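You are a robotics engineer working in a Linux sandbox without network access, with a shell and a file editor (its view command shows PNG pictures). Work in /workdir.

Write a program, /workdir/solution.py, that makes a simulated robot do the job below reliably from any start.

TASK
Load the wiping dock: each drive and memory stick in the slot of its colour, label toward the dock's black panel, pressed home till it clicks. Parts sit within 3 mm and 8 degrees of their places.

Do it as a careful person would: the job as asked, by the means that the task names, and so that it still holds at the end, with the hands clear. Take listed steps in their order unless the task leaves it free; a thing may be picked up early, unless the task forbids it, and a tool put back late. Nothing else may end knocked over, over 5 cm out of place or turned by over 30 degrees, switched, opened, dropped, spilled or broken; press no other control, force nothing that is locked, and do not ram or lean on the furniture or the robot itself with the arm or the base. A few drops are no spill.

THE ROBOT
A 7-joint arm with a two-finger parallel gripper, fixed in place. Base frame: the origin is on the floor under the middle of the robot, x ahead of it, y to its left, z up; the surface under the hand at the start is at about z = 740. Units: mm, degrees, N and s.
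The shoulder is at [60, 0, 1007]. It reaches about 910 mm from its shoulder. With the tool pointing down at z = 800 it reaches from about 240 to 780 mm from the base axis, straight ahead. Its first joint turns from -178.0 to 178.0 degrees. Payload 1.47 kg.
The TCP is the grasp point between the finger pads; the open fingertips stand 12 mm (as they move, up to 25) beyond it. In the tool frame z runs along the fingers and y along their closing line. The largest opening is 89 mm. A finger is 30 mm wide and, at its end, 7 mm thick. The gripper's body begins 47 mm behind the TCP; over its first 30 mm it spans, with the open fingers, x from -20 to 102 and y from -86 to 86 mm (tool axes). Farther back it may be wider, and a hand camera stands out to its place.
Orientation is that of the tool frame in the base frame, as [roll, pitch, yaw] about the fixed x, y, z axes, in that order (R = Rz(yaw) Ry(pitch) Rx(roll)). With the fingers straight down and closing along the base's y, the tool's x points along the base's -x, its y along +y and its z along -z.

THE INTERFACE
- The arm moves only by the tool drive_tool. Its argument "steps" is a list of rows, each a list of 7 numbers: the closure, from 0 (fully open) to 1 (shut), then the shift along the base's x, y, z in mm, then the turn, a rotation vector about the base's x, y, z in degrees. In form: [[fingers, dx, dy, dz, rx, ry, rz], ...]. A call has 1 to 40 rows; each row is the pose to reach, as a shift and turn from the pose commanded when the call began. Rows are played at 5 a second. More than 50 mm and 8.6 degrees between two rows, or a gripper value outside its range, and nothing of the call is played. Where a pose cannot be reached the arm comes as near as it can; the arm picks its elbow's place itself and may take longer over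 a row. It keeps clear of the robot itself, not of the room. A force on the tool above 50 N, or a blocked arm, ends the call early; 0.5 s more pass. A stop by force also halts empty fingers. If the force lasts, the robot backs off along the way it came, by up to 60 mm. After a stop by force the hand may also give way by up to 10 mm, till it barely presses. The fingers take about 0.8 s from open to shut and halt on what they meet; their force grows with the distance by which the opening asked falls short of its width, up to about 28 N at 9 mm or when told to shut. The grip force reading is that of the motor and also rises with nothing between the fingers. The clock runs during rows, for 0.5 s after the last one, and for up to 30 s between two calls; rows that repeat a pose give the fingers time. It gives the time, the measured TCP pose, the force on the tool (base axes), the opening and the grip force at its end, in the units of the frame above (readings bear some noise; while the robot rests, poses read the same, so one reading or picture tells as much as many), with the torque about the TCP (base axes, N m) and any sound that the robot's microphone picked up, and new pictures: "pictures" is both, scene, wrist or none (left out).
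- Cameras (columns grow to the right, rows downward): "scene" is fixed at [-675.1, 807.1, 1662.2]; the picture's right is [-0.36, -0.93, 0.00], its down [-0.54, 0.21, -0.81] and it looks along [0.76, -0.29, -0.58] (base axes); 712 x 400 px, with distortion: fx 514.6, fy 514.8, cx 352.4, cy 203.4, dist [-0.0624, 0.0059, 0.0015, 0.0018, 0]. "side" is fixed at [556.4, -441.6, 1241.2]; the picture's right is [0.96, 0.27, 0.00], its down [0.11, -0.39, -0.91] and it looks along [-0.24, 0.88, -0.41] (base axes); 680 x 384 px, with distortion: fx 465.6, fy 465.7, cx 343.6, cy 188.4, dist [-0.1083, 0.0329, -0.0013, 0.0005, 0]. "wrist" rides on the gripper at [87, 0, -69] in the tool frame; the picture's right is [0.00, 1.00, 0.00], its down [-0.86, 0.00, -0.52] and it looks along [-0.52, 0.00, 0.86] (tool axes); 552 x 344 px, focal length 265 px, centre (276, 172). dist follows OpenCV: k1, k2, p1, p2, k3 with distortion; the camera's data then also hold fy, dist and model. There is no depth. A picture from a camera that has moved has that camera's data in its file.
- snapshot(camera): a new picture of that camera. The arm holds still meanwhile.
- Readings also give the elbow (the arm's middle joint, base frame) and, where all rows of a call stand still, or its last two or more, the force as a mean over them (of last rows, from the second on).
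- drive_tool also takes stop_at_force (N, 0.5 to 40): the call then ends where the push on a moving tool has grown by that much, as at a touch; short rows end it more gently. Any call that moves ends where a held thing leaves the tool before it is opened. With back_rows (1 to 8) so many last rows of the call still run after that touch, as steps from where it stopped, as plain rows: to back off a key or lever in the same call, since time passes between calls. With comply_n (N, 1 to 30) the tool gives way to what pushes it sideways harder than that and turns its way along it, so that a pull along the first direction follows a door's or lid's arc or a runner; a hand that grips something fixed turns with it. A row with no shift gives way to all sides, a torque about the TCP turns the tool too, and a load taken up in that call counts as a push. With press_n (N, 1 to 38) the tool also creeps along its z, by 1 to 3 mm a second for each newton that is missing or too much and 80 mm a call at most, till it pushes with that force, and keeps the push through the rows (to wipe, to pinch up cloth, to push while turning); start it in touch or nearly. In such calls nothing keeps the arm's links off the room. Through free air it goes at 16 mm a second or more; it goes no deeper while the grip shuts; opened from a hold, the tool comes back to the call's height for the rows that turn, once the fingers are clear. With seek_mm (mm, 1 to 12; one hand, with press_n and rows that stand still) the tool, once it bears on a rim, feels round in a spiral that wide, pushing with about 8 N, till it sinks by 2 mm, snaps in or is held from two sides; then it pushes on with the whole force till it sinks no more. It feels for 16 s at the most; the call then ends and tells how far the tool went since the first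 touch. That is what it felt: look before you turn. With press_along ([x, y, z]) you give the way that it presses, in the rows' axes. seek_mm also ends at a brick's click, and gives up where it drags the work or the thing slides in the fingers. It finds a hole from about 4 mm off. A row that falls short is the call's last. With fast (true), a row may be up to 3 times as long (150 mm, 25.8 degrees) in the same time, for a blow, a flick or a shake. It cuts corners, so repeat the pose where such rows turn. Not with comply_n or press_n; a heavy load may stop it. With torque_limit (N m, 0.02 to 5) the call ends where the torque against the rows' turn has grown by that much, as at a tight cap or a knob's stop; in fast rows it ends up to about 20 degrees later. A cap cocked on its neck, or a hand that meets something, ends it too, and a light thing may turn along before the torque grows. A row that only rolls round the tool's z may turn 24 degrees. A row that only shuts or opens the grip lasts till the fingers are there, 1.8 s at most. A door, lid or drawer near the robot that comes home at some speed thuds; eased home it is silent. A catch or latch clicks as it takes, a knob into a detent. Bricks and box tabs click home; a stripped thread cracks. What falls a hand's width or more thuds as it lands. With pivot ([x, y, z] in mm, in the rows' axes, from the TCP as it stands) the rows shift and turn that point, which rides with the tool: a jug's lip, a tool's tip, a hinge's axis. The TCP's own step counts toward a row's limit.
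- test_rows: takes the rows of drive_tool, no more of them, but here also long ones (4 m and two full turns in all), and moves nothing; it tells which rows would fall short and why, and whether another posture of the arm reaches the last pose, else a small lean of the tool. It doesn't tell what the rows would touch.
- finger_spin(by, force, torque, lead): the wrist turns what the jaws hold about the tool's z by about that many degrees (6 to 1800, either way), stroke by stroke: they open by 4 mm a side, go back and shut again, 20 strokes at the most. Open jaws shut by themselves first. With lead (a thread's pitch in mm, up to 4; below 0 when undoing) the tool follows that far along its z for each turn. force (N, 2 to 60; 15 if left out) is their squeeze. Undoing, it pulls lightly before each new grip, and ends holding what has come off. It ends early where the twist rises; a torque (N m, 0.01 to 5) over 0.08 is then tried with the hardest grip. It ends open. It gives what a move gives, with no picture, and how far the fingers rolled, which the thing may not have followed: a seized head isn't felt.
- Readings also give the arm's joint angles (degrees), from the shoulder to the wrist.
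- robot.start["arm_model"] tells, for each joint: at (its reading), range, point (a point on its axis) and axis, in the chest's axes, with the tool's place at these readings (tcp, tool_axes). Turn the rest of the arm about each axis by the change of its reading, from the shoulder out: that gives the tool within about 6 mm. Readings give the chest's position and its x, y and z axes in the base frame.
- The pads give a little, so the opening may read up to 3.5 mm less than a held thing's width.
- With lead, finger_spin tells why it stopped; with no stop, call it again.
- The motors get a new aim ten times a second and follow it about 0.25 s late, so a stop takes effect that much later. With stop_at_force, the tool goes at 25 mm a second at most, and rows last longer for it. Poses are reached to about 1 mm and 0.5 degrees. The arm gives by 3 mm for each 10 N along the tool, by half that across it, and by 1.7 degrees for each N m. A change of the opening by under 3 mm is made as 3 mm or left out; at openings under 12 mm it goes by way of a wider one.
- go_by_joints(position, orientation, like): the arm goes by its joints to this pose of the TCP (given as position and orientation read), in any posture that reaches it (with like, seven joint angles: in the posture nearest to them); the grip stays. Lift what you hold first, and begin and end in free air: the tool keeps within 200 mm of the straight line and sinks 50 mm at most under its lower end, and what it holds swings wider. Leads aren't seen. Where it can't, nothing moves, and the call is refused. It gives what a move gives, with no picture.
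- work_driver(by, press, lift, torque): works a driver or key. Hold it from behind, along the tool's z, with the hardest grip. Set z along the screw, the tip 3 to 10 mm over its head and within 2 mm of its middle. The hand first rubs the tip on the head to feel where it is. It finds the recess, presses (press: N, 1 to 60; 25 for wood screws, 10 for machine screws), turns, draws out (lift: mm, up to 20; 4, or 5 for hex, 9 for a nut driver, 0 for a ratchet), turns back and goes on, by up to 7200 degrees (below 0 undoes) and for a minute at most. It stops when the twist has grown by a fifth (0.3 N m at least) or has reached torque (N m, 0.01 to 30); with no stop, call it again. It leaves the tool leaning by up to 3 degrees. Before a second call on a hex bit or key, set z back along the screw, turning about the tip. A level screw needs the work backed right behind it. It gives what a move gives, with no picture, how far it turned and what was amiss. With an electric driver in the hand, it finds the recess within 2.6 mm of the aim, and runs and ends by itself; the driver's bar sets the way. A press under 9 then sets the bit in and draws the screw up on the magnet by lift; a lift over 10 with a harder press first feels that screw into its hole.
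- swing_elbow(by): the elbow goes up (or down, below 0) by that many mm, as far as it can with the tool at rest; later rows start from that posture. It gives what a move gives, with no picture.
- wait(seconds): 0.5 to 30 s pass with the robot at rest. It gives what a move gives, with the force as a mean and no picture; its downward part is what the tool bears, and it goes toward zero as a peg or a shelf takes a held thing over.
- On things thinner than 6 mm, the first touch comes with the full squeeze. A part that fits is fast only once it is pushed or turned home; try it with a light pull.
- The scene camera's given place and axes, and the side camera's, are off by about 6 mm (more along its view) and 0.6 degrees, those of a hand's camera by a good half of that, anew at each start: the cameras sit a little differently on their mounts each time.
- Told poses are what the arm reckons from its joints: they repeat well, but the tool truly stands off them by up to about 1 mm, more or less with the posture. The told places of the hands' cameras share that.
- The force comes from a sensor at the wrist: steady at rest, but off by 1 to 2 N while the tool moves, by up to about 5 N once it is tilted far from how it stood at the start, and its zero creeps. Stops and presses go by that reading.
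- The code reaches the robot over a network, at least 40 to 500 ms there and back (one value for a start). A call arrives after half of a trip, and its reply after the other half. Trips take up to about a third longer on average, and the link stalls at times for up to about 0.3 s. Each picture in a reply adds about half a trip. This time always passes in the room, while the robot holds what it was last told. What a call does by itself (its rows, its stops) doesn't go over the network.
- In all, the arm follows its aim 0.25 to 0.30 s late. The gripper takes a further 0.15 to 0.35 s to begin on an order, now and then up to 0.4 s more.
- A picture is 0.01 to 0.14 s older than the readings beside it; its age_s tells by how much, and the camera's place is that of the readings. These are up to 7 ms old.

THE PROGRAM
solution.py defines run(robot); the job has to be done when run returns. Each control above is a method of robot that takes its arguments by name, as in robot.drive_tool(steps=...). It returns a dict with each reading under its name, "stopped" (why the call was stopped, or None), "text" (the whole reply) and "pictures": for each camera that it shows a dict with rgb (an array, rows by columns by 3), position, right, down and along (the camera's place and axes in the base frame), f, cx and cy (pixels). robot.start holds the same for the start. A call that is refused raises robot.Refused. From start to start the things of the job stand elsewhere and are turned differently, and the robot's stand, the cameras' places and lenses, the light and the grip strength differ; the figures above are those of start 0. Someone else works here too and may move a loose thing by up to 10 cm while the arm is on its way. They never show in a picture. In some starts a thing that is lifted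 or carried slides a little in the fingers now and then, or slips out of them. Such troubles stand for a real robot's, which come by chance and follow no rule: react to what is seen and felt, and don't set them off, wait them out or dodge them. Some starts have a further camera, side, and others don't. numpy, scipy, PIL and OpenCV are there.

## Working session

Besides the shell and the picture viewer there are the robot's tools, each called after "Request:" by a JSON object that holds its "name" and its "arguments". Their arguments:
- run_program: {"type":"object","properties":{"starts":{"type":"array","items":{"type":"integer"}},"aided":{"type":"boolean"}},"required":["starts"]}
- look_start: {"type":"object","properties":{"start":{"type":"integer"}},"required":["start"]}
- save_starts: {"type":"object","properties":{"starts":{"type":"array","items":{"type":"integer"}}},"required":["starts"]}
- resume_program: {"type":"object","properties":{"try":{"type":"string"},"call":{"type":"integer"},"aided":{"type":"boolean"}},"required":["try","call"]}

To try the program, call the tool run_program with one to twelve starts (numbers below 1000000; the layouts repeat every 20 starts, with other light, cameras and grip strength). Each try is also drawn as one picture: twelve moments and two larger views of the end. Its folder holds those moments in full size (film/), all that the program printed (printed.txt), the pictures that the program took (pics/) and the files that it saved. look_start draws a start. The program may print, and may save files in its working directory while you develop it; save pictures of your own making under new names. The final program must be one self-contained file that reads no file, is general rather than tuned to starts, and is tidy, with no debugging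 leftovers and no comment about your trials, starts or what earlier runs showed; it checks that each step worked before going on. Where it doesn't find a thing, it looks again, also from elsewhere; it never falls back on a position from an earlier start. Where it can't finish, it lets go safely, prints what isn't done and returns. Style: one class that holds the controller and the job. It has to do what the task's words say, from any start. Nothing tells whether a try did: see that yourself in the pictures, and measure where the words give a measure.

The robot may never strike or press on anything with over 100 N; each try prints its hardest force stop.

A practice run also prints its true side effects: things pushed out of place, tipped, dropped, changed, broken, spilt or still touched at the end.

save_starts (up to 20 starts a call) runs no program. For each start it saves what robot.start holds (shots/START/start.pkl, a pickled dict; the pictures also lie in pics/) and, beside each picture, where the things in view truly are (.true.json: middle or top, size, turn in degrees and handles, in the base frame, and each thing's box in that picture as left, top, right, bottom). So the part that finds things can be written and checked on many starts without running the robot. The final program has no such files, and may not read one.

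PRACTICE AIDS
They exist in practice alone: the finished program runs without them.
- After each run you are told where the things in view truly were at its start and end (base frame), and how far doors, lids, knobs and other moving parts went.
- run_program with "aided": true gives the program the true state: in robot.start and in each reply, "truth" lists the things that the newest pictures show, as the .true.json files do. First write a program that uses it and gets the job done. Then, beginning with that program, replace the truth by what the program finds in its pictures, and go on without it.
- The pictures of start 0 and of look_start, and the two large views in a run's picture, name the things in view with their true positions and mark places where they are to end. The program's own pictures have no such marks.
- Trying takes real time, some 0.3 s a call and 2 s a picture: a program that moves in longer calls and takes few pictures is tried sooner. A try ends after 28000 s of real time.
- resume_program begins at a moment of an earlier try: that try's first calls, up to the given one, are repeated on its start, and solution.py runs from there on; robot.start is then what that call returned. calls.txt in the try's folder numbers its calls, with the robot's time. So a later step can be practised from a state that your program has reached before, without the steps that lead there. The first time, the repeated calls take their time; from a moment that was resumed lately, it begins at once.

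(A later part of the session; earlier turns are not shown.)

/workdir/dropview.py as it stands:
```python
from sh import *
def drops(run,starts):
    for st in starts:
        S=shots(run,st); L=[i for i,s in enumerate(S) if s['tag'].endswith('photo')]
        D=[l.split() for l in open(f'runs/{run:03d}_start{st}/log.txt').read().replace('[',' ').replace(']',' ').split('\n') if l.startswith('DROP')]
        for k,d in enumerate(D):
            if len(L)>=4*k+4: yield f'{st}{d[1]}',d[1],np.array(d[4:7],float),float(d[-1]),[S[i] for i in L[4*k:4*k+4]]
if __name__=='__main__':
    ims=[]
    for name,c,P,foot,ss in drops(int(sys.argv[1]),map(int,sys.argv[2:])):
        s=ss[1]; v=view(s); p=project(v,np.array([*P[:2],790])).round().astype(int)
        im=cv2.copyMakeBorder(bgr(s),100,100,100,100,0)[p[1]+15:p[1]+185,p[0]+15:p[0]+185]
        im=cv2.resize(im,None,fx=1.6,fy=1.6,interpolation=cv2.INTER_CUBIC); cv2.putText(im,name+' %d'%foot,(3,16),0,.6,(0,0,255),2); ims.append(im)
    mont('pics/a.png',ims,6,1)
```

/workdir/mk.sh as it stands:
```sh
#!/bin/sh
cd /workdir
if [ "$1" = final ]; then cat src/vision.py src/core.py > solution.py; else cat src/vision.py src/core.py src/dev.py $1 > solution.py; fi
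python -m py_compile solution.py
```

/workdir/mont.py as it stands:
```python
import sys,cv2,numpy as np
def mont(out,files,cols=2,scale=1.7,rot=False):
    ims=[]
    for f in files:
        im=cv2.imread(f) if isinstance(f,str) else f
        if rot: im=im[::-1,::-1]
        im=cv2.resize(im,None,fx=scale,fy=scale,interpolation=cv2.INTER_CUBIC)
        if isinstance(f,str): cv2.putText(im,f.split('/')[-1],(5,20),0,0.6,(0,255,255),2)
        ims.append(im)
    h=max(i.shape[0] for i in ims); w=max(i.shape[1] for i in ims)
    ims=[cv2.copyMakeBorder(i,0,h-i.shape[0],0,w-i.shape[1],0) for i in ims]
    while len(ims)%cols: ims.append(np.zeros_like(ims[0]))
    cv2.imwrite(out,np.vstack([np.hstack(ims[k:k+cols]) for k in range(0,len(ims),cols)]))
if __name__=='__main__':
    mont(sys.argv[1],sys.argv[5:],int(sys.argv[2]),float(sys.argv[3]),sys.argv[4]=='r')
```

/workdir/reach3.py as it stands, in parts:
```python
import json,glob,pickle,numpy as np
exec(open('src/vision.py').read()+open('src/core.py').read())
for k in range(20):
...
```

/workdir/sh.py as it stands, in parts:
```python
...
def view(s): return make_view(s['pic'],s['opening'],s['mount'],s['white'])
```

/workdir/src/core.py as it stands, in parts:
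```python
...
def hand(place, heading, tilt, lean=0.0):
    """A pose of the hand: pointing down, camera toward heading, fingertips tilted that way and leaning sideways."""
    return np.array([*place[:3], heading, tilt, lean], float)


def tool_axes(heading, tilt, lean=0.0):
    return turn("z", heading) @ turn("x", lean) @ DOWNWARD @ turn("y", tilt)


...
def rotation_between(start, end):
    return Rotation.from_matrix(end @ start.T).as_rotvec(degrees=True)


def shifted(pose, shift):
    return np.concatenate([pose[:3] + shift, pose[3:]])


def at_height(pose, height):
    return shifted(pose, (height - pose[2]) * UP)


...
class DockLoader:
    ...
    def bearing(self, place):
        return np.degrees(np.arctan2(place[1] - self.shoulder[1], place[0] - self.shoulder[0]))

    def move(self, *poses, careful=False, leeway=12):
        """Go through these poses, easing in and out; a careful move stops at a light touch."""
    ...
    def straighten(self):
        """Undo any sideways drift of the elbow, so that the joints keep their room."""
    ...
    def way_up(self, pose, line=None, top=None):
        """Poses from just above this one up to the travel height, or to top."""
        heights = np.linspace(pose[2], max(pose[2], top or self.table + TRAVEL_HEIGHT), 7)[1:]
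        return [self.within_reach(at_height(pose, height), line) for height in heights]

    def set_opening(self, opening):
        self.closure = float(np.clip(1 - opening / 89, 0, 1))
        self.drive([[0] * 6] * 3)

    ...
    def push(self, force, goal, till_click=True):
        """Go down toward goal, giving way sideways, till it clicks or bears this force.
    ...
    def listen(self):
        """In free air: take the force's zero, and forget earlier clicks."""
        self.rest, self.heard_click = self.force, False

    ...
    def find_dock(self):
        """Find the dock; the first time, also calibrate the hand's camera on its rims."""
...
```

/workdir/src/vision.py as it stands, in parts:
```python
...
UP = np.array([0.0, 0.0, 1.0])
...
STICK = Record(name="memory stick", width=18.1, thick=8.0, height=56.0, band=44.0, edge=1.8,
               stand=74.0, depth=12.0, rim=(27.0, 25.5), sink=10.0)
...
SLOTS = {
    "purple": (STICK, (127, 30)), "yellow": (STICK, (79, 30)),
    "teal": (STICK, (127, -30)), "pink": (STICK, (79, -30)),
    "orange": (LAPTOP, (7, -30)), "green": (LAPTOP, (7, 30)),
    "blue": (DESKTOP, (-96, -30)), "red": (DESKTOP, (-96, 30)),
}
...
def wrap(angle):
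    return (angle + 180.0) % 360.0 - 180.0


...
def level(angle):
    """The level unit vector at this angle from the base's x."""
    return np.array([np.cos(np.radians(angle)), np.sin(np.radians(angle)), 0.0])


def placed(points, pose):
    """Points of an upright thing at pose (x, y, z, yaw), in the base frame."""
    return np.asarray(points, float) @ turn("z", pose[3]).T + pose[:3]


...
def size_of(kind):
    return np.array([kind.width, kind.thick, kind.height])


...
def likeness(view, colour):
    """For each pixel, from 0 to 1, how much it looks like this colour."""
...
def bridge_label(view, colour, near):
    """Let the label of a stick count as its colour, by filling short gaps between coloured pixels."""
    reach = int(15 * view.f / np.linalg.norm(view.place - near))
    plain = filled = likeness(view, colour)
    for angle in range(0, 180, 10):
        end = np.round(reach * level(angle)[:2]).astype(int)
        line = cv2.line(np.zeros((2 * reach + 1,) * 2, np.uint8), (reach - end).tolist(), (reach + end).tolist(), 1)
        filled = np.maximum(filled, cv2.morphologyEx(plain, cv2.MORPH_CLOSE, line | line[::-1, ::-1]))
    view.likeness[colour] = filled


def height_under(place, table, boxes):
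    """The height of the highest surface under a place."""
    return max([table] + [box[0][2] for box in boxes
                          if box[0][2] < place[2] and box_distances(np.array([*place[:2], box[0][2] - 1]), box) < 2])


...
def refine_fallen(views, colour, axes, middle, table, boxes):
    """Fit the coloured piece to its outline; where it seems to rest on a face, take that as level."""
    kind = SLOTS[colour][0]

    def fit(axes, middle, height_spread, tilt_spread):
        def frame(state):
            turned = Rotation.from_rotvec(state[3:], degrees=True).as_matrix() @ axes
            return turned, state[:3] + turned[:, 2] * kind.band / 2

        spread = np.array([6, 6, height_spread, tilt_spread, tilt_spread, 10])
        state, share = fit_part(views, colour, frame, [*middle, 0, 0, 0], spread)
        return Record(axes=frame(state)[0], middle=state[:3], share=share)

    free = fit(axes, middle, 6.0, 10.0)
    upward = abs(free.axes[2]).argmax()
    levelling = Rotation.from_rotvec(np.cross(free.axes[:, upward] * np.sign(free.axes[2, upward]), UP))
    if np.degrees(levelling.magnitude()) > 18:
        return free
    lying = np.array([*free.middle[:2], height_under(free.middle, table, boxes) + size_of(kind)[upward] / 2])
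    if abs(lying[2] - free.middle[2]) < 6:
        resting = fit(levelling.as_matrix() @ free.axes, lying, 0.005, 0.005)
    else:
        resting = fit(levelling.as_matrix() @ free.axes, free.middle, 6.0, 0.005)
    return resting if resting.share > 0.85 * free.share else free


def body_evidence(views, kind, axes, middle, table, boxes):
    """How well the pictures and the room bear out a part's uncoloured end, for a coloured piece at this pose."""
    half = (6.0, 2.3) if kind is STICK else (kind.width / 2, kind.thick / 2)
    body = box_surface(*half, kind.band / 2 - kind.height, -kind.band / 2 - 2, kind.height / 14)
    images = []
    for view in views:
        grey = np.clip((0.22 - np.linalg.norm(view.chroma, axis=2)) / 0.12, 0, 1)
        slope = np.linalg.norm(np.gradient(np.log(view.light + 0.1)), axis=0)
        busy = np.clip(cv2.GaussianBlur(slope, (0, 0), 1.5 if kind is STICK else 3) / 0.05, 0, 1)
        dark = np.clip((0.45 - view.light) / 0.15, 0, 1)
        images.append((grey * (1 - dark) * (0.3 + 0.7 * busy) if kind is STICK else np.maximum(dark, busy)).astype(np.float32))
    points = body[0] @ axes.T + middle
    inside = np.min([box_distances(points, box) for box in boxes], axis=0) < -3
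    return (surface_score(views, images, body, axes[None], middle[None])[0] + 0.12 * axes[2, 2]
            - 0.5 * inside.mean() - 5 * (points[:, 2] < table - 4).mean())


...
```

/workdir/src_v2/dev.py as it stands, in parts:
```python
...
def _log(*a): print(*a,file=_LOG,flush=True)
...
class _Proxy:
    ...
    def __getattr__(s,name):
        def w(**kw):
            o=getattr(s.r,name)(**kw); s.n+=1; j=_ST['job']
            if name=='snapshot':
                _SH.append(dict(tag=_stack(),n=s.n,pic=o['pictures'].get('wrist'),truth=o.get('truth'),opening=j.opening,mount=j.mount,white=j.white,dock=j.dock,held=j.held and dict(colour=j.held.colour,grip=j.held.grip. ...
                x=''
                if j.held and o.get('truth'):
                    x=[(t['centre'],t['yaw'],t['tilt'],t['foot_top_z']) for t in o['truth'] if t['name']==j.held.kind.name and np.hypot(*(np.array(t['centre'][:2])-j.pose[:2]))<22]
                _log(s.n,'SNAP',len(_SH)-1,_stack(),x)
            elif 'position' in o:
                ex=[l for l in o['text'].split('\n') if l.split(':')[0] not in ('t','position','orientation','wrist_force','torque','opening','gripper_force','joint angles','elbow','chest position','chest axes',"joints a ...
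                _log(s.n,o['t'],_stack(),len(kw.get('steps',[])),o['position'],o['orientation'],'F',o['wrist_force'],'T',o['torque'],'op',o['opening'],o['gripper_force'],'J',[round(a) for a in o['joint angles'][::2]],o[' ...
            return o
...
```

```bash
cd /workdir && python - <<'E'
s=open('src/vision.py').read()
def rep(a,b):
    global s
    assert s.count(a)==1,(a,s.count(a))
    s=s.replace(a,b)
rep('''    plain = filled = likeness(view, colour)
''','''    filled = likeness(view, colour)
    plain = cv2.morphologyEx(filled * view.clear, cv2.MORPH_OPEN, np.ones((3, 3), np.uint8))
''')
rep('''    if abs(lying[2] - free.middle[2]) < 6:
        resting = fit(levelling.as_matrix() @ free.axes, lying, 0.005, 0.005)
    else:
        resting = fit(levelling.as_matrix() @ free.axes, free.middle, 6.0, 0.005)
    return resting if resting.share > 0.85 * free.share else free
''','''    lies = abs(lying[2] - free.middle[2]) < 6
    resting = fit(levelling.as_matrix() @ free.axes, lying if lies else free.middle, 0.005 if lies else 6.0, 0.005)
    if resting.share < (0.5 if lies and kind is STICK else 0.85) * free.share:
        return free
    resting.share = max(resting.share, free.share)
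    return resting
''')
open('src/vision.py','w').write(s)
E
OMP_NUM_THREADS=1 python fall.py 10 0,1,4,5,14 0pink 0yellow 1yellow 1pink 4pink 4yellow 5yellow 5pink 14yellow 14pink | cut -c1-120
```

```text
0pink     err [ 0.   0.4 -0.2] tilt 59/58 up [ 0.1  -0.85  0.51] share 0.89 ends [0.35 0.68] 2.4s
0yellow   err [-4.9 11.1 29.8] tilt 180/90 up [-0. -0. -1.] share 0.43 ends [ 0.32 -0.75] 2.3s
1yellow   err [-0.7  0.5  3.2] tilt 94/90 up [ 0.47 -0.88 -0.07] share 0.92 ends [0.92 0.24] 1.8s
1pink     err [-0.3  1.3  0.5] tilt 90/90 up [-1. -0. -0.] share 0.75 ends [0.29 0.76] 1.6s
4pink     err [-0.9  1.1  0.3] tilt 93/90 up [ 0.79  0.61 -0.06] share 0.76 ends [0.89 0.41] 3.1s
4yellow   err [-0.6  1.1  0.3] tilt 0/0 up [ 0. -0.  1.] share 0.88 ends [ 0.15 -0.12] 2.2s
5yellow   err [ 0.5 -1.1  4.2] tilt 92/90 up [ 0.37 -0.93 -0.04] share 0.93 ends [0.01 0.92] 1.7s
5pink     err [ 1.9 -0.3  1.7] tilt 89/90 up [0.64 0.77 0.02] share 0.95 ends [1.04 0.45] 1.7s
14yellow  err [ 0.1 -0.3  0.5] tilt 90/90 up [-0.  1. -0.] share 0.95 ends [0.46 1.05] 1.7s
14pink    err [ 0.6 -0.3  0.5] tilt 90/90 up [ 1. -0.  0.] share 0.79 ends [0.82 0.56] 1.7s
```

```bash
cd /workdir && python - <<'E'
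s=open('src/vision.py').read()
def rep(a,b):
    global s
    assert s.count(a)==1,(a,s.count(a))
    s=s.replace(a,b)
rep('''    plain = cv2.morphologyEx(filled * view.clear, cv2.MORPH_OPEN, np.ones((3, 3), np.uint8))
''','''    others = np.max([likeness(view, other) for other in SLOTS if SLOTS[other][0] is not STICK], axis=0)
    plain = filled * view.clear * (1 - cv2.dilate(cv2.erode(others, np.ones((2, 2), np.uint8)), np.ones((9, 9), np.uint8)))
''')
a=s.index('    free = fit(axes, middle, 6.0, 10.0)'); b=s.index('def body_evidence')
s=s[:a]+'''    free, resting = fit(axes, middle, 6.0, 10.0), []
    for upward, axis in enumerate(free.axes.T):
        levelling = Rotation.align_vectors([UP], [axis * np.sign(axis[2])])[0]
        axes = levelling.as_matrix() @ free.axes
        lying = np.array([*free.middle[:2], height_under(free.middle, table, boxes) + size_of(kind)[upward] / 2])
        if kind is STICK and abs(free.axes[2, 2]) < 0.3 and abs(lying[2] - free.middle[2]) < 8:
            resting.append((fit(axes, lying, 0.005, 0.005), 0.5))
        elif np.degrees(levelling.magnitude()) < 15:
            resting.append((fit(axes, free.middle, 6.0, 0.005), 0.85))
    part = max((part for part, needed in resting if part.share >= needed * free.share), key=lambda part: part.share, default=free)
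    part.share = max(part.share, free.share)
    return part


'''+s[b:]
open('src/vision.py','w').write(s)
E
OMP_NUM_THREADS=1 python fall.py 10 0,1,4,5,14 0pink 0yellow 1yellow 1pink 4pink 4yellow 5yellow 5pink 14yellow 14pink 5green| cut -c1-120
```

```text
0pink     err [-0.   0.3  0. ] tilt 59/58 up [-0.11  0.85  0.51] share 0.82 ends [0.68 0.34] 3.2s
0yellow   err [ 1.3  2.  -0.2] tilt 90/90 up [ 0.  1. -0.] share 0.42 ends [0.2  1.07] 2.4s
1yellow   err [-0.4  0.5  0. ] tilt 90/90 up [ 0. -1. -0.] share 0.96 ends [0.92 0.23] 2.7s
1pink     err [-0.3  1.3  0.5] tilt 90/90 up [1. 0. 0.] share 0.75 ends [0.29 0.76] 1.7s
4pink     err [0.1 2.  0.4] tilt 90/90 up [0. 1. 0.] share 0.84 ends [0.93 0.47] 3.5s
4yellow   err [-0.6  1.1  0.3] tilt 0/0 up [ 0. -0.  1.] share 0.87 ends [ 0.15 -0.12] 2.5s
5yellow   err [ 0.4 -0.9  0. ] tilt 90/90 up [ 0.  1. -0.] share 0.91 ends [0.95 0.  ] 2.6s
5pink     err [ 1.7 -0.5 -0.3] tilt 90/90 up [ 0. -1. -0.] share 0.95 ends [1.05 0.48] 1.9s
5green    err [ 0.2 -0.3 -0.5] tilt 90/90 up [ 0.  1. -0.] share 0.82 ends [0.47 0.9 ] 2.4s
14yellow  err [ 0.1 -0.3  0.5] tilt 90/90 up [-0. -1. -0.] share 0.95 ends [1.05 0.46] 1.9s
14pink    err [ 0.6 -0.3  0.5] tilt 90/90 up [-1.  0.  0.] share 0.80 ends [0.82 0.55] 2.0s
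```

```bash
cd /workdir && cat > src/exp2.py <<'E'

def DEV_SETUP(job):
    def work():
        s=job
        s.move(shifted(s.pose, UP * max(0, s.table + 380 - s.pose[2]))); s.move(hand(s.pose, s.bearing(s.pose), 20))
        s.find_dock()
        P=placed([40,0,0],s.dock); b=s.bearing(P)
        s.move(hand(P+250*UP,b,20))
        first=True
        for tilt in (55,62,70):
            out=[]
            for off in (-60,-40,-20,0,20,40,60):
                g=hand(P+45*UP-20*level(b+off),b+off,tilt); mid=at_height(g,s.table+240)
                rows=[[0,*map(float,p[:3]-s.pose[:3]),*map(float,rotation_between(s.axes,tool_axes(*p[3:])))] for p in (hand(mid,b+off,0),mid,g)]
                r=s.robot.r.test_rows(steps=rows)
                _log('TEST',tilt,off,{k:v for k,v in r.items() if k!='pictures'})
        for off in (0,35,-35):
            g=hand(P+45*UP-20*level(b+off),b+off,63); mid=at_height(g,s.table+240)
            try:
                s.move(hand(mid,b+off,-20)); s.move(mid); _log('JJ mid',off,s.joints); s.move(g,careful=True); _log('JJ low',off,s.joints)
                s.robot.snapshot(camera='side')
                s.move(mid); s.move(hand(mid,b,20)); _log('JJ back',off,s.joints)
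            except Trouble as e:
                _log('JJ trouble',off,e,s.joints); s.move(at_height(s.pose,1000),leeway=999); s.move(hand(P+250*UP,b,20),leeway=999)
            s.straighten()
        if P[0]**2+P[1]**2<480**2:
          P=placed([40,0,0],s.dock)
          for tilt,ops in((0,(0,9,18,30,50,70,82,89)),(-25,(30,))):
            for op in ops:
                s.move(hand(P+45*UP,s.dock[3] if abs(wrap(s.dock[3]-b))<90 else s.dock[3]+180,tilt)); s.set_opening(op); s.listen()
                s.move(at_height(s.pose,s.dock[2]+fingertip0(op)+5+(4 if tilt else 0)),careful=True); s.listen()
                s.push(4,shifted(s.pose,-14*UP),till_click=False)
                _log('TIP',tilt,op,s.opening,round(s.pose[2]-s.dock[2],1),(s.force-s.rest).round(1))
        s.move(*s.way_up(s.pose))
    job.work=work
def fingertip0(o): return 25-13*(max(o-16,0)/73)**2
E
python - <<'E'
s=open('/workdir/src/dev.py').read()
s=s.replace("if name=='snapshot':","if name=='snapshot' and kw['camera']=='wrist':")
open('/workdir/src/dev.py','w').write(s)
E
./mk.sh src/exp2.py
```

```text
(no output)
```

Request:
{"name": "run_program", "arguments": {"starts": [5,10], "aided": true}}

```text
start 5: the program ran to its end; ended at 247 s after 127 calls; force stops 0; side effects: none; picture: runs/011_start5/film.png
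truly, at the start (base frame, mm): wiping dock middle [321.0, 322.0, 771.0], turned -51.0 degrees; desktop drive middle [76.0, 508.0, 823.0], turned 68.0 degrees; desktop drive middle [141.0, 481.0, 823.0], turned -112.0 degrees; laptop drive middle [490.0, 153.0, 800.0], turned -134.0 degrees; laptop drive middle [533.0, 111.0, 800.0], turned 46.0 degrees; memory stick middle [482.0, 36.0, 786.0], turned -134.0 degrees; memory stick middle [417.0, 99.0, 786.0], turned 46.0 degrees; memory stick middle [514.0, 5.0, 786.0], turned 46.0 degrees; memory stick middle [449.0, 67.0, 786.0], turned -134.0 degrees; mailer leaflet middle [650.0, 311.0, 873.0], turned 135.0 degrees; stick holder middle [505.0, 96.0, 755.0], turned -44.0 degrees
truly, at the end (base frame, mm): wiping dock middle [298.0, 275.0, 771.0], turned -52.0 degrees; desktop drive middle [76.0, 508.0, 823.0], turned 68.0 degrees; desktop drive middle [141.0, 481.0, 823.0], turned -112.0 degrees; laptop drive middle [490.0, 153.0, 800.0], turned -134.0 degrees; laptop drive middle [533.0, 111.0, 800.0], turned 46.0 degrees; memory stick middle [482.0, 36.0, 786.0], turned -134.0 degrees; memory stick middle [417.0, 99.0, 786.0], turned 46.0 degrees; memory stick middle [514.0, 5.0, 786.0], turned 46.0 degrees; memory stick middle [449.0, 67.0, 786.0], turned -134.0 degrees; mailer leaflet middle [650.0, 311.0, 873.0], turned 135.0 degrees; stick holder middle [505.0, 96.0, 755.0], turned -44.0 degrees; dock leaflet middle [329.0, 624.0, 873.0], turned -44.0 degrees
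truly, parts that move: mailer tuck flap turns from 90 (shut) to 0 (open) degrees: -0 at the start, -0 to -0 on the way, -0 at the end
Not done: purple memory stick, yellow memory stick, teal memory stick, pink memory stick, orange laptop drive, green laptop drive, blue desktop drive, red desktop drive
t 246.3 calls 106

start 10: the program ran to its end; ended at 126 s after 70 calls; force stops 0; side effects: none; picture: runs/011_start10/film.png
truly, at the start (base frame, mm): wiping dock middle [393.0, 495.0, 771.0], turned -47.0 degrees; desktop drive middle [115.0, 722.0, 823.0], turned 72.0 degrees; desktop drive middle [182.0, 701.0, 823.0], turned -108.0 degrees; laptop drive middle [596.0, 340.0, 800.0], turned -131.0 degrees; laptop drive middle [641.0, 300.0, 800.0], turned 49.0 degrees; memory stick middle [594.0, 222.0, 786.0], turned -131.0 degrees; memory stick middle [525.0, 281.0, 786.0], turned 49.0 degrees; memory stick middle [628.0, 193.0, 786.0], turned 49.0 degrees; memory stick middle [560.0, 252.0, 786.0], turned -131.0 degrees; stick holder middle [614.0, 284.0, 755.0], turned -41.0 degrees
truly, at the end (base frame, mm): wiping dock middle [393.0, 495.0, 771.0], turned -47.0 degrees; desktop drive middle [115.0, 722.0, 823.0], turned 72.0 degrees; desktop drive middle [182.0, 701.0, 823.0], turned -108.0 degrees; laptop drive middle [596.0, 340.0, 800.0], turned -131.0 degrees; laptop drive middle [641.0, 300.0, 800.0], turned 49.0 degrees; memory stick middle [594.0, 222.0, 786.0], turned -131.0 degrees; memory stick middle [525.0, 281.0, 786.0], turned 49.0 degrees; memory stick middle [628.0, 193.0, 786.0], turned 49.0 degrees; memory stick middle [560.0, 252.0, 786.0], turned -131.0 degrees; mailer leaflet middle [721.0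, 523.0, 873.0], turned 135.0 degrees; stick holder middle [614.0, 284.0, 755.0], turned -41.0 degrees; dock leaflet middle [380.0, 816.0, 873.0], turned -51.0 degrees
truly, parts that move: mailer tuck flap turns from 90 (shut) to 0 (open) degrees: -0 at the start, -0 to -0 on the way, -0 at the end
Not done: purple memory stick, yellow memory stick, teal memory stick, pink memory stick, orange laptop drive, green laptop drive, blue desktop drive, red desktop drive
t 126.3 calls 49
```

```bash
cd /workdir && grep -m1 TEST runs/011_start5/log.txt | cut -c1-600; for s in 5 10; do grep TEST runs/011_start$s/log.txt | sed "s/{.*'text': //" | cut -c1-130 | awk 'NR>7'; grep -E "^(JJ|TIP)" runs/011_start$s/log.txt; done
```

```text
TEST 55 -60 {'stopped': None, 'text': 'every row is in reach', 'every row is in reach': '', 'truth': [{'name': 'wiping dock', 'centre': [321.0, 322.0, 771.0], 'size': [320.0, 140.0, 62.0], 'yaw': -51.0, 'tilt': 0, 'foot_top_z': [740.0, 802.0]}, {'name': 'desktop drive', 'centre': [76.0, 508.0, 823.0], 'size': [102.0, 26.0, 147.0], 'yaw': 68.0, 'tilt': 0, 'foot_top_z': [750.0, 897.0]}, {'name': 'desktop drive', 'centre': [141.0, 481.0, 823.0], 'size': [102.0, 26.0, 147.0], 'yaw': -112.0, 'tilt': 0, 'foot_top_z': [750.0, 897.0]}, {'name': 'laptop drive', 'centre': [490.0, 153.0, 800.0], 'size': 
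TEST 62 -60 'every row is in reach', 'every row is in reach': '', 'truth': [{'name': 'wiping dock', 'centre': [321.0, 322.0, 771.0
TEST 62 -40 'every row is in reach', 'every row is in reach': '', 'truth': [{'name': 'wiping dock', 'centre': [321.0, 322.0, 771.0
TEST 62 -20 'every row is in reach', 'every row is in reach': '', 'truth': [{'name': 'wiping dock', 'centre': [321.0, 322.0, 771.0
TEST 62 0 'every row is in reach', 'every row is in reach': '', 'truth': [{'name': 'wiping dock', 'centre': [321.0, 322.0, 771.0],
TEST 62 20 'every row is in reach', 'every row is in reach': '', 'truth': [{'name': 'wiping dock', 'centre': [321.0, 322.0, 771.0]
TEST 62 40 'every row is in reach', 'every row is in reach': '', 'truth': [{'name': 'wiping dock', 'centre': [321.0, 322.0, 771.0]
TEST 62 60 'every row is in reach', 'every row is in reach': '', 'truth': [{'name': 'wiping dock', 'centre': [321.0, 322.0, 771.0]
TEST 70 -60 'every row is in reach', 'every row is in reach': '', 'truth': [{'name': 'wiping dock', 'centre': [321.0, 322.0, 771.0
TEST 70 -40 'every row is in reach', 'every row is in reach': '', 'truth': [{'name': 'wiping dock', 'centre': [321.0, 322.0, 771.0
TEST 70 -20 'every row is in reach', 'every row is in reach': '', 'truth': [{'name': 'wiping dock', 'centre': [321.0, 322.0, 771.0
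TEST 70 0 'would fall short: row 3 (row 3: joint 6 at its end (1 is at the shoulder); short by 20.0 mm and 0.0 degrees; another po
TEST 70 20 'every row is in reach', 'every row is in reach': '', 'truth': [{'name': 'wiping dock', 'centre': [321.0, 322.0, 771.0]
TEST 70 40 'every row is in reach', 'every row is in reach': '', 'truth': [{'name': 'wiping dock', 'centre': [321.0, 322.0, 771.0]
TEST 70 60 'every row is in reach', 'every row is in reach': '', 'truth': [{'name': 'wiping dock', 'centre': [321.0, 322.0, 771.0]
JJ mid 0 [53.8, -29.3, -4.8, 180.6, 8.8, -34.6, -7.7]
JJ low 0 [53.7, 29.3, -8.5, 172.6, -1.1, -84.6, 4.4]
JJ back 0 [35.8, -31.1, 9.1, 150.0, 7.1, 40.7, -5.6]
JJ mid 35 [72.0, -44.8, -41.1, 163.7, 66.7, 18.9, -110.8]
JJ low 35 [106.3, -33.6, -84.2, 158.2, 105.2, 22.9, -166.9]
JJ back 35 [17.9, -32.4, 23.9, 148.7, 20.9, 42.7, -17.7]
JJ mid -35 [15.9, -47.3, 43.3, 164.5, -62.8, 16.0, 107.6]
JJ low -35 [35.3, -5.0, 32.9, 160.5, -108.1, 50.2, 155.9]
JJ back -35 [78.6, -34.0, -29.4, 148.6, -26.3, 43.9, 21.7]
TIP 0 0 0.0 24.8 [-1.7 -1.9  5.7]
TIP 0 9 9.6 25.6 [-2.3 -1.8  6.1]
TIP 0 18 17.6 25.6 [-1.1 -1.1  5. ]
TIP 0 30 29.6 25.2 [ 0.6 -1.1  4.9]
TIP 0 50 50.0 23.2 [-0.1 -0.8  5.7]
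TIP 0 70 70.0 19.0 [ 0.4 -0.3  4. ]
TIP 0 82 82.4 15.2 [-0.3 -0.3  4.3]
TIP 0 89 89.2 12.7 [-0.2 -0.9  4.5]
TIP -25 30 30.0 29.2 [ 0.1 -0.6  4.5]
TEST 62 -60 'every row is in reach', 'every row is in reach': '', 'truth': [{'name': 'wiping dock', 'centre': [393.0, 495.0, 771.0
TEST 62 -40 'every row is in reach', 'every row is in reach': '', 'truth': [{'name': 'wiping dock', 'centre': [393.0, 495.0, 771.0
TEST 62 -20 'every row is in reach', 'every row is in reach': '', 'truth': [{'name': 'wiping dock', 'centre': [393.0, 495.0, 771.0
TEST 62 0 'every row is in reach', 'every row is in reach': '', 'truth': [{'name': 'wiping dock', 'centre': [393.0, 495.0, 771.0],
TEST 62 20 'every row is in reach', 'every row is in reach': '', 'truth': [{'name': 'wiping dock', 'centre': [393.0, 495.0, 771.0]
TEST 62 40 'every row is in reach', 'every row is in reach': '', 'truth': [{'name': 'wiping dock', 'centre': [393.0, 495.0, 771.0]
TEST 62 60 'every row is in reach', 'every row is in reach': '', 'truth': [{'name': 'wiping dock', 'centre': [393.0, 495.0, 771.0]
TEST 70 -60 'every row is in reach', 'every row is in reach': '', 'truth': [{'name': 'wiping dock', 'centre': [393.0, 495.0, 771.0
TEST 70 -40 'every row is in reach', 'every row is in reach': '', 'truth': [{'name': 'wiping dock', 'centre': [393.0, 495.0, 771.0
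TEST 70 -20 'every row is in reach', 'every row is in reach': '', 'truth': [{'name': 'wiping dock', 'centre': [393.0, 495.0, 771.0
TEST 70 0 'every row is in reach', 'every row is in reach': '', 'truth': [{'name': 'wiping dock', 'centre': [393.0, 495.0, 771.0],
TEST 70 20 'every row is in reach', 'every row is in reach': '', 'truth': [{'name': 'wiping dock', 'centre': [393.0, 495.0, 771.0]
TEST 70 40 'every row is in reach', 'every row is in reach': '', 'truth': [{'name': 'wiping dock', 'centre': [393.0, 495.0, 771.0]
TEST 70 60 'every row is in reach', 'every row is in reach': '', 'truth': [{'name': 'wiping dock', 'centre': [393.0, 495.0, 771.0]
JJ mid 0 [66.9, 6.9, -16.0, 145.5, -3.2, -34.9, 3.8]
JJ low 0 [64.6, 33.5, -14.2, 141.3, -3.6, -56.9, 9.1]
JJ back 0 [65.7, 5.3, -14.0, 115.6, 2.2, 39.0, -1.4]
JJ mid 35 [46.6, 3.2, -5.9, 128.0, 96.3, 40.5, -123.1]
JJ low 35 [47.6, 20.7, -8.3, 127.4, 113.4, 47.4, -145.5]
JJ back 35 [55.9, 5.8, -5.3, 114.7, 2.1, 39.4, -2.6]
JJ mid -35 [76.9, 3.7, -13.9, 127.7, -95.8, 39.4, 123.4]
JJ low -35 [78.2, 21.1, -14.5, 126.6, -110.3, 40.9, 147.4]
JJ back -35 [65.9, 6.3, -12.9, 114.3, 1.6, 39.6, 0.1]
```

```bash
cd /workdir && grep -n "TEST 70 60" runs/011_start5/log.txt | cut -c1-20; awk '/TEST 70 60/{f=1;next} f' runs/011_start5/log.txt | grep -v "^TIP" | head -42 | sed 's/work\///; s/, / /g; s/ T \[[^]]*\]//; s/  */ /g' | cut -c1-150; ls runs/011_start5/pics runs/011_start5/film
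```

```text
52:TEST 70 60 {'stop
27 84.8 move 10 [332.9 275.6 979.5] [179.7 19.9 45.1] F [-0.6 0.3 0.0] op 0.0 22.8 J [36 9 0 0] 
28 89.5 move 19 [334.1 275.6 979.3] [179.3 -62.8 46.0] F [-0.3 0.2 0.5] op 0.0 22.6 J [54 -5 9 -8] 
JJ mid 0 [53.8 -29.3 -4.8 180.6 8.8 -34.6 -7.7]
29 95.2 move 20 [333.3 275.5 863.5] [-179.6 -63.0 45.0] F [-0.2 0.1 0.9] op 0.0 22.9 J [54 -9 -2 4] 
30 97.1 move 4 [333.1 275.6 846.5] [-179.7 -63.0 45.0] F [-0.3 0.3 0.5] op 0.0 22.7 J [54 -8 -1 4] 
JJ low 0 [53.7 29.3 -8.5 172.6 -1.1 -84.6 4.4]
32 100.0 move 6 [332.5 276.1 979.9] [-179.7 -63.0 45.1] F [-0.3 0.2 0.3] op 0.0 23.0 J [54 -5 9 -7] 
33 103.2 move 11 [333.8 275.2 979.3] [179.6 -20.1 45.5] F [-0.1 0.1 0.2] op 0.0 22.7 J [36 9 7 -6] 
JJ back 0 [35.8 -31.1 9.1 150.0 7.1 40.7 -5.6]
34 106.8 move 13 [343.6 270.5 979.6] [-179.9 20.0 79.9] F [-0.3 0.2 0.3] op 0.0 22.6 J [39 10 -10 -28] 
35 111.7 move 19 [344.4 270.4 979.4] [179.1 -62.9 81.4] F [-0.1 0.2 0.2] op 0.0 23.0 J [72 -41 67 -111] 
JJ mid 35 [72.0 -44.8 -41.1 163.7 66.7 18.9 -110.8]
36 117.4 move 20 [344.5 270.2 864.5] [179.7 -63.3 80.4] F [-0.4 0.2 0.3] op 0.0 22.8 J [101 -78 102 -162] 
37 119.3 move 4 [344.2 270.1 847.1] [179.7 -63.3 80.3] F [-0.4 0.2 0.4] op 0.0 22.9 J [106 -84 105 -167] 
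JJ low 35 [106.3 -33.6 -84.2 158.2 105.2 22.9 -166.9]
39 122.2 move 6 [343.8 269.9 979.2] [-179.7 -62.6 80.1] F [-0.3 0.5 0.2] op 0.0 22.5 J [72 -41 66 -109] 
40 125.8 move 13 [344.5 270.3 979.9] [179.9 -20.1 45.3] F [-0.2 0.2 0.2] op 0.0 22.6 J [18 24 21 -18] 
JJ back 35 [17.9 -32.4 23.9 148.7 20.9 42.7 -17.7]
41 129.4 move 13 [327.7 286.6 979.2] [179.9 20.0 10.1] F [-0.2 0.4 0.3] op 0.0 22.3 J [5 35 11 27] 
42 135.1 move 19 [327.2 285.8 980.0] [-179.7 -62.9 10.0] F [-0.2 0.4 0.7] op 0.0 22.2 J [16 43 -63 108] 
JJ mid -35 [15.9 -47.3 43.3 164.5 -62.8 16.0 107.6]
43 141.2 move 20 [328.0 287.3 864.0] [-179.6 -62.9 9.9] F [-0.1 0.3 0.4] op 0.0 22.8 J [35 32 -105 152] 
44 143.2 move 4 [327.8 286.9 846.2] [-179.6 -62.9 10.0] F [0.0 0.3 0.3] op 0.0 22.2 J [35 33 -108 156] 
JJ low -35 [35.3 -5.0 32.9 160.5 -108.1 50.2 155.9]
46 146.1 move 6 [327.8 286.2 980.1] [179.5 -63.1 10.7] F [-0.3 0.5 -0.1] op 0.0 23.1 J [40 23 -80 118] 
47 149.7 move 13 [327.5 286.7 978.9] [179.9 -20.3 45.3] F [0.0 0.5 0.3] op 0.0 23.2 J [79 -29 -26 22] 
JJ back -35 [78.6 -34.0 -29.4 148.6 -26.3 43.9 21.7]
48 152.2 straighten/move 8 [400.4 365.4 1133.0] [-179.8 -20.0 46.8] F [-0.2 0.5 0.3] op 0.0 22.8 J [89 -36 -11 8] 
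49 154.4 straighten 0 [400.5 365.0 1132.7] [-179.7 -20.1 46.7] F [-0.2 0.5 0.1] op 0.0 22.8 J [44 2 1 0] 
50 159.5 move 20 [347.2 289.9 847.1] [179.9 0.1 128.9] F [-0.1 0.4 0.1] op 0.0 22.3 J [48 -3 0 -84] 
51 161.1 set_opening 3 [347.3 290.0 847.3] [179.9 0.0 128.9] F [-0.2 0.6 0.1] op 0.0 22.9 J [48 -3 0 -84] 
52 162.9 move 4 [347.5 290.2 831.1] [179.9 0.1 128.9] F [-0.2 0.6 0.0] op 0.0 22.6 J [48 -3 0 -84] 
53 164.2 push 1 [347.5 290.2 829.2] [179.9 0.0 128.9] F [-0.1 0.5 0.1] op 0.0 22.9 J [48 -3 0 -84] 
54 165.4 push 1 [347.3 290.0 826.7] [179.9 0.1 128.9] F [-0.1 0.7 0.2] op 0.0 23.0 J [48 -3 0 -84] 
55 166.6 push 1 [347.5 290.2 826.4] [179.9 0.0 128.9] F [-1.9 -1.3 5.7] op 0.0 22.2 J [48 -3 0 -84] 
56 167.9 move 2 [347.5 289.5 844.4] [179.9 0.0 128.9] F [-0.2 0.7 -0.1] op 0.0 22.7 J [48 -3 0 -84] 
57 170.0 set_opening 3 [347.6 289.6 844.3] [179.9 0.1 128.9] F [0.0 0.5 0.0] op 10.0 0.0 J [48 -3 0 -84] 
58 171.8 move 4 [347.3 290.2 831.4] [179.9 0.0 128.9] F [-0.4 0.3 0.1] op 10.0 0.0 J [48 -2 0 -84] 
59 173.0 push 1 [347.3 290.1 829.3] [179.9 0.0 128.9] F [-0.3 0.3 0.3] op 10.0 0.0 J [48 -2 0 -84] 
60 175.0 push 1 [346.7 289.6 827.2] [179.9 0.0 128.9] F [-0.4 -0.6 3.1] op 9.6 0.1 J [48 -2 0 -84] 
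61 176.2 push 1 [346.7 289.6 827.2] [180.0 0.0 128.9] F [-2.7 -1.5 6.2] op 9.6 0.5 J [48 -2 0 -84] 
62 177.6 move 2 [347.6 290.0 845.2] [179.9 0.0 128.9] F [-0.3 0.3 -0.1] op 9.6 0.0 J [48 -2 0 -84] 
runs/011_start5/film:
00_0s.png
01_22s.png
02_43s.png
03_61s.png
04_80s.png
05_95s.png
06_119s.png
07_135s.png
08_161s.png
09_191s.png
10_213s.png
11_247s.png

runs/011_start5/pics:
000_scene.json
000_scene.png
000_side.json
000_side.png
000_wrist.json
000_wrist.png
008_wrist.json
008_wrist.png
011_wrist.json
011_wrist.png
013_wrist.json
013_wrist.png
016_wrist.json
016_wrist.png
018_wrist.json
018_wrist.png
022_wrist.json
022_wrist.png
025_wrist.json
025_wrist.png
028_wrist.json
028_wrist.png
031_wrist.json
031_wrist.png
065_side.json
065_side.png
075_side.json
075_side.png
085_side.json
085_side.png
```

View /workdir/runs/011_start5/film.png

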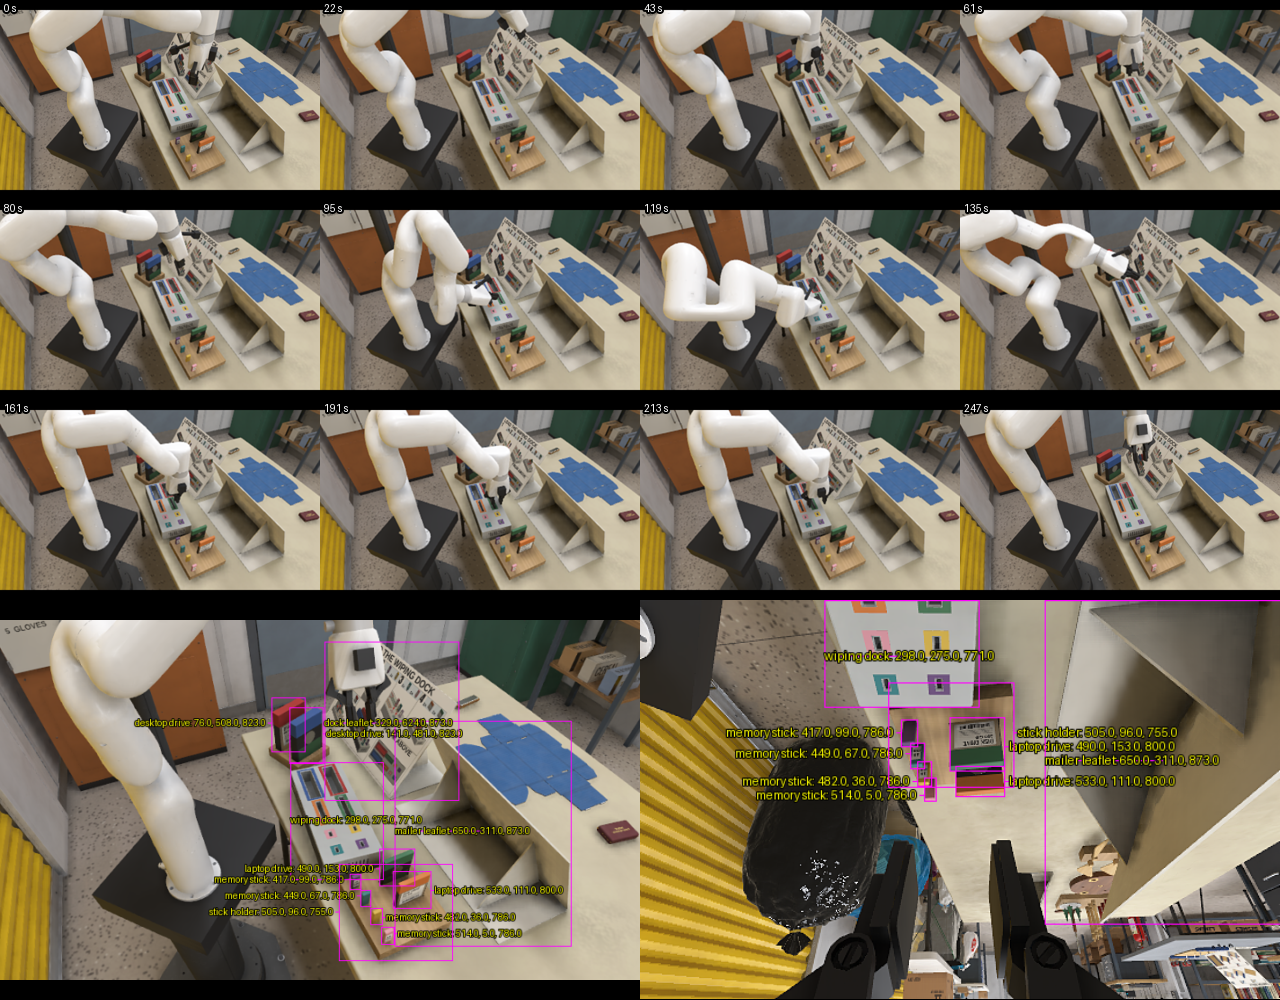

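```bash
cd /workdir && python - <<'E'
from mont import mont
import cv2
d='runs/011_start5/'
mont('pics/a.png',[d+'pics/000_side.png',d+'pics/065_side.png',d+'pics/075_side.png',d+'pics/085_side.png',d+'film/04_80s.png',d+'film/05_95s.png'],3,0.72)
E
```

```text
(no output)
```

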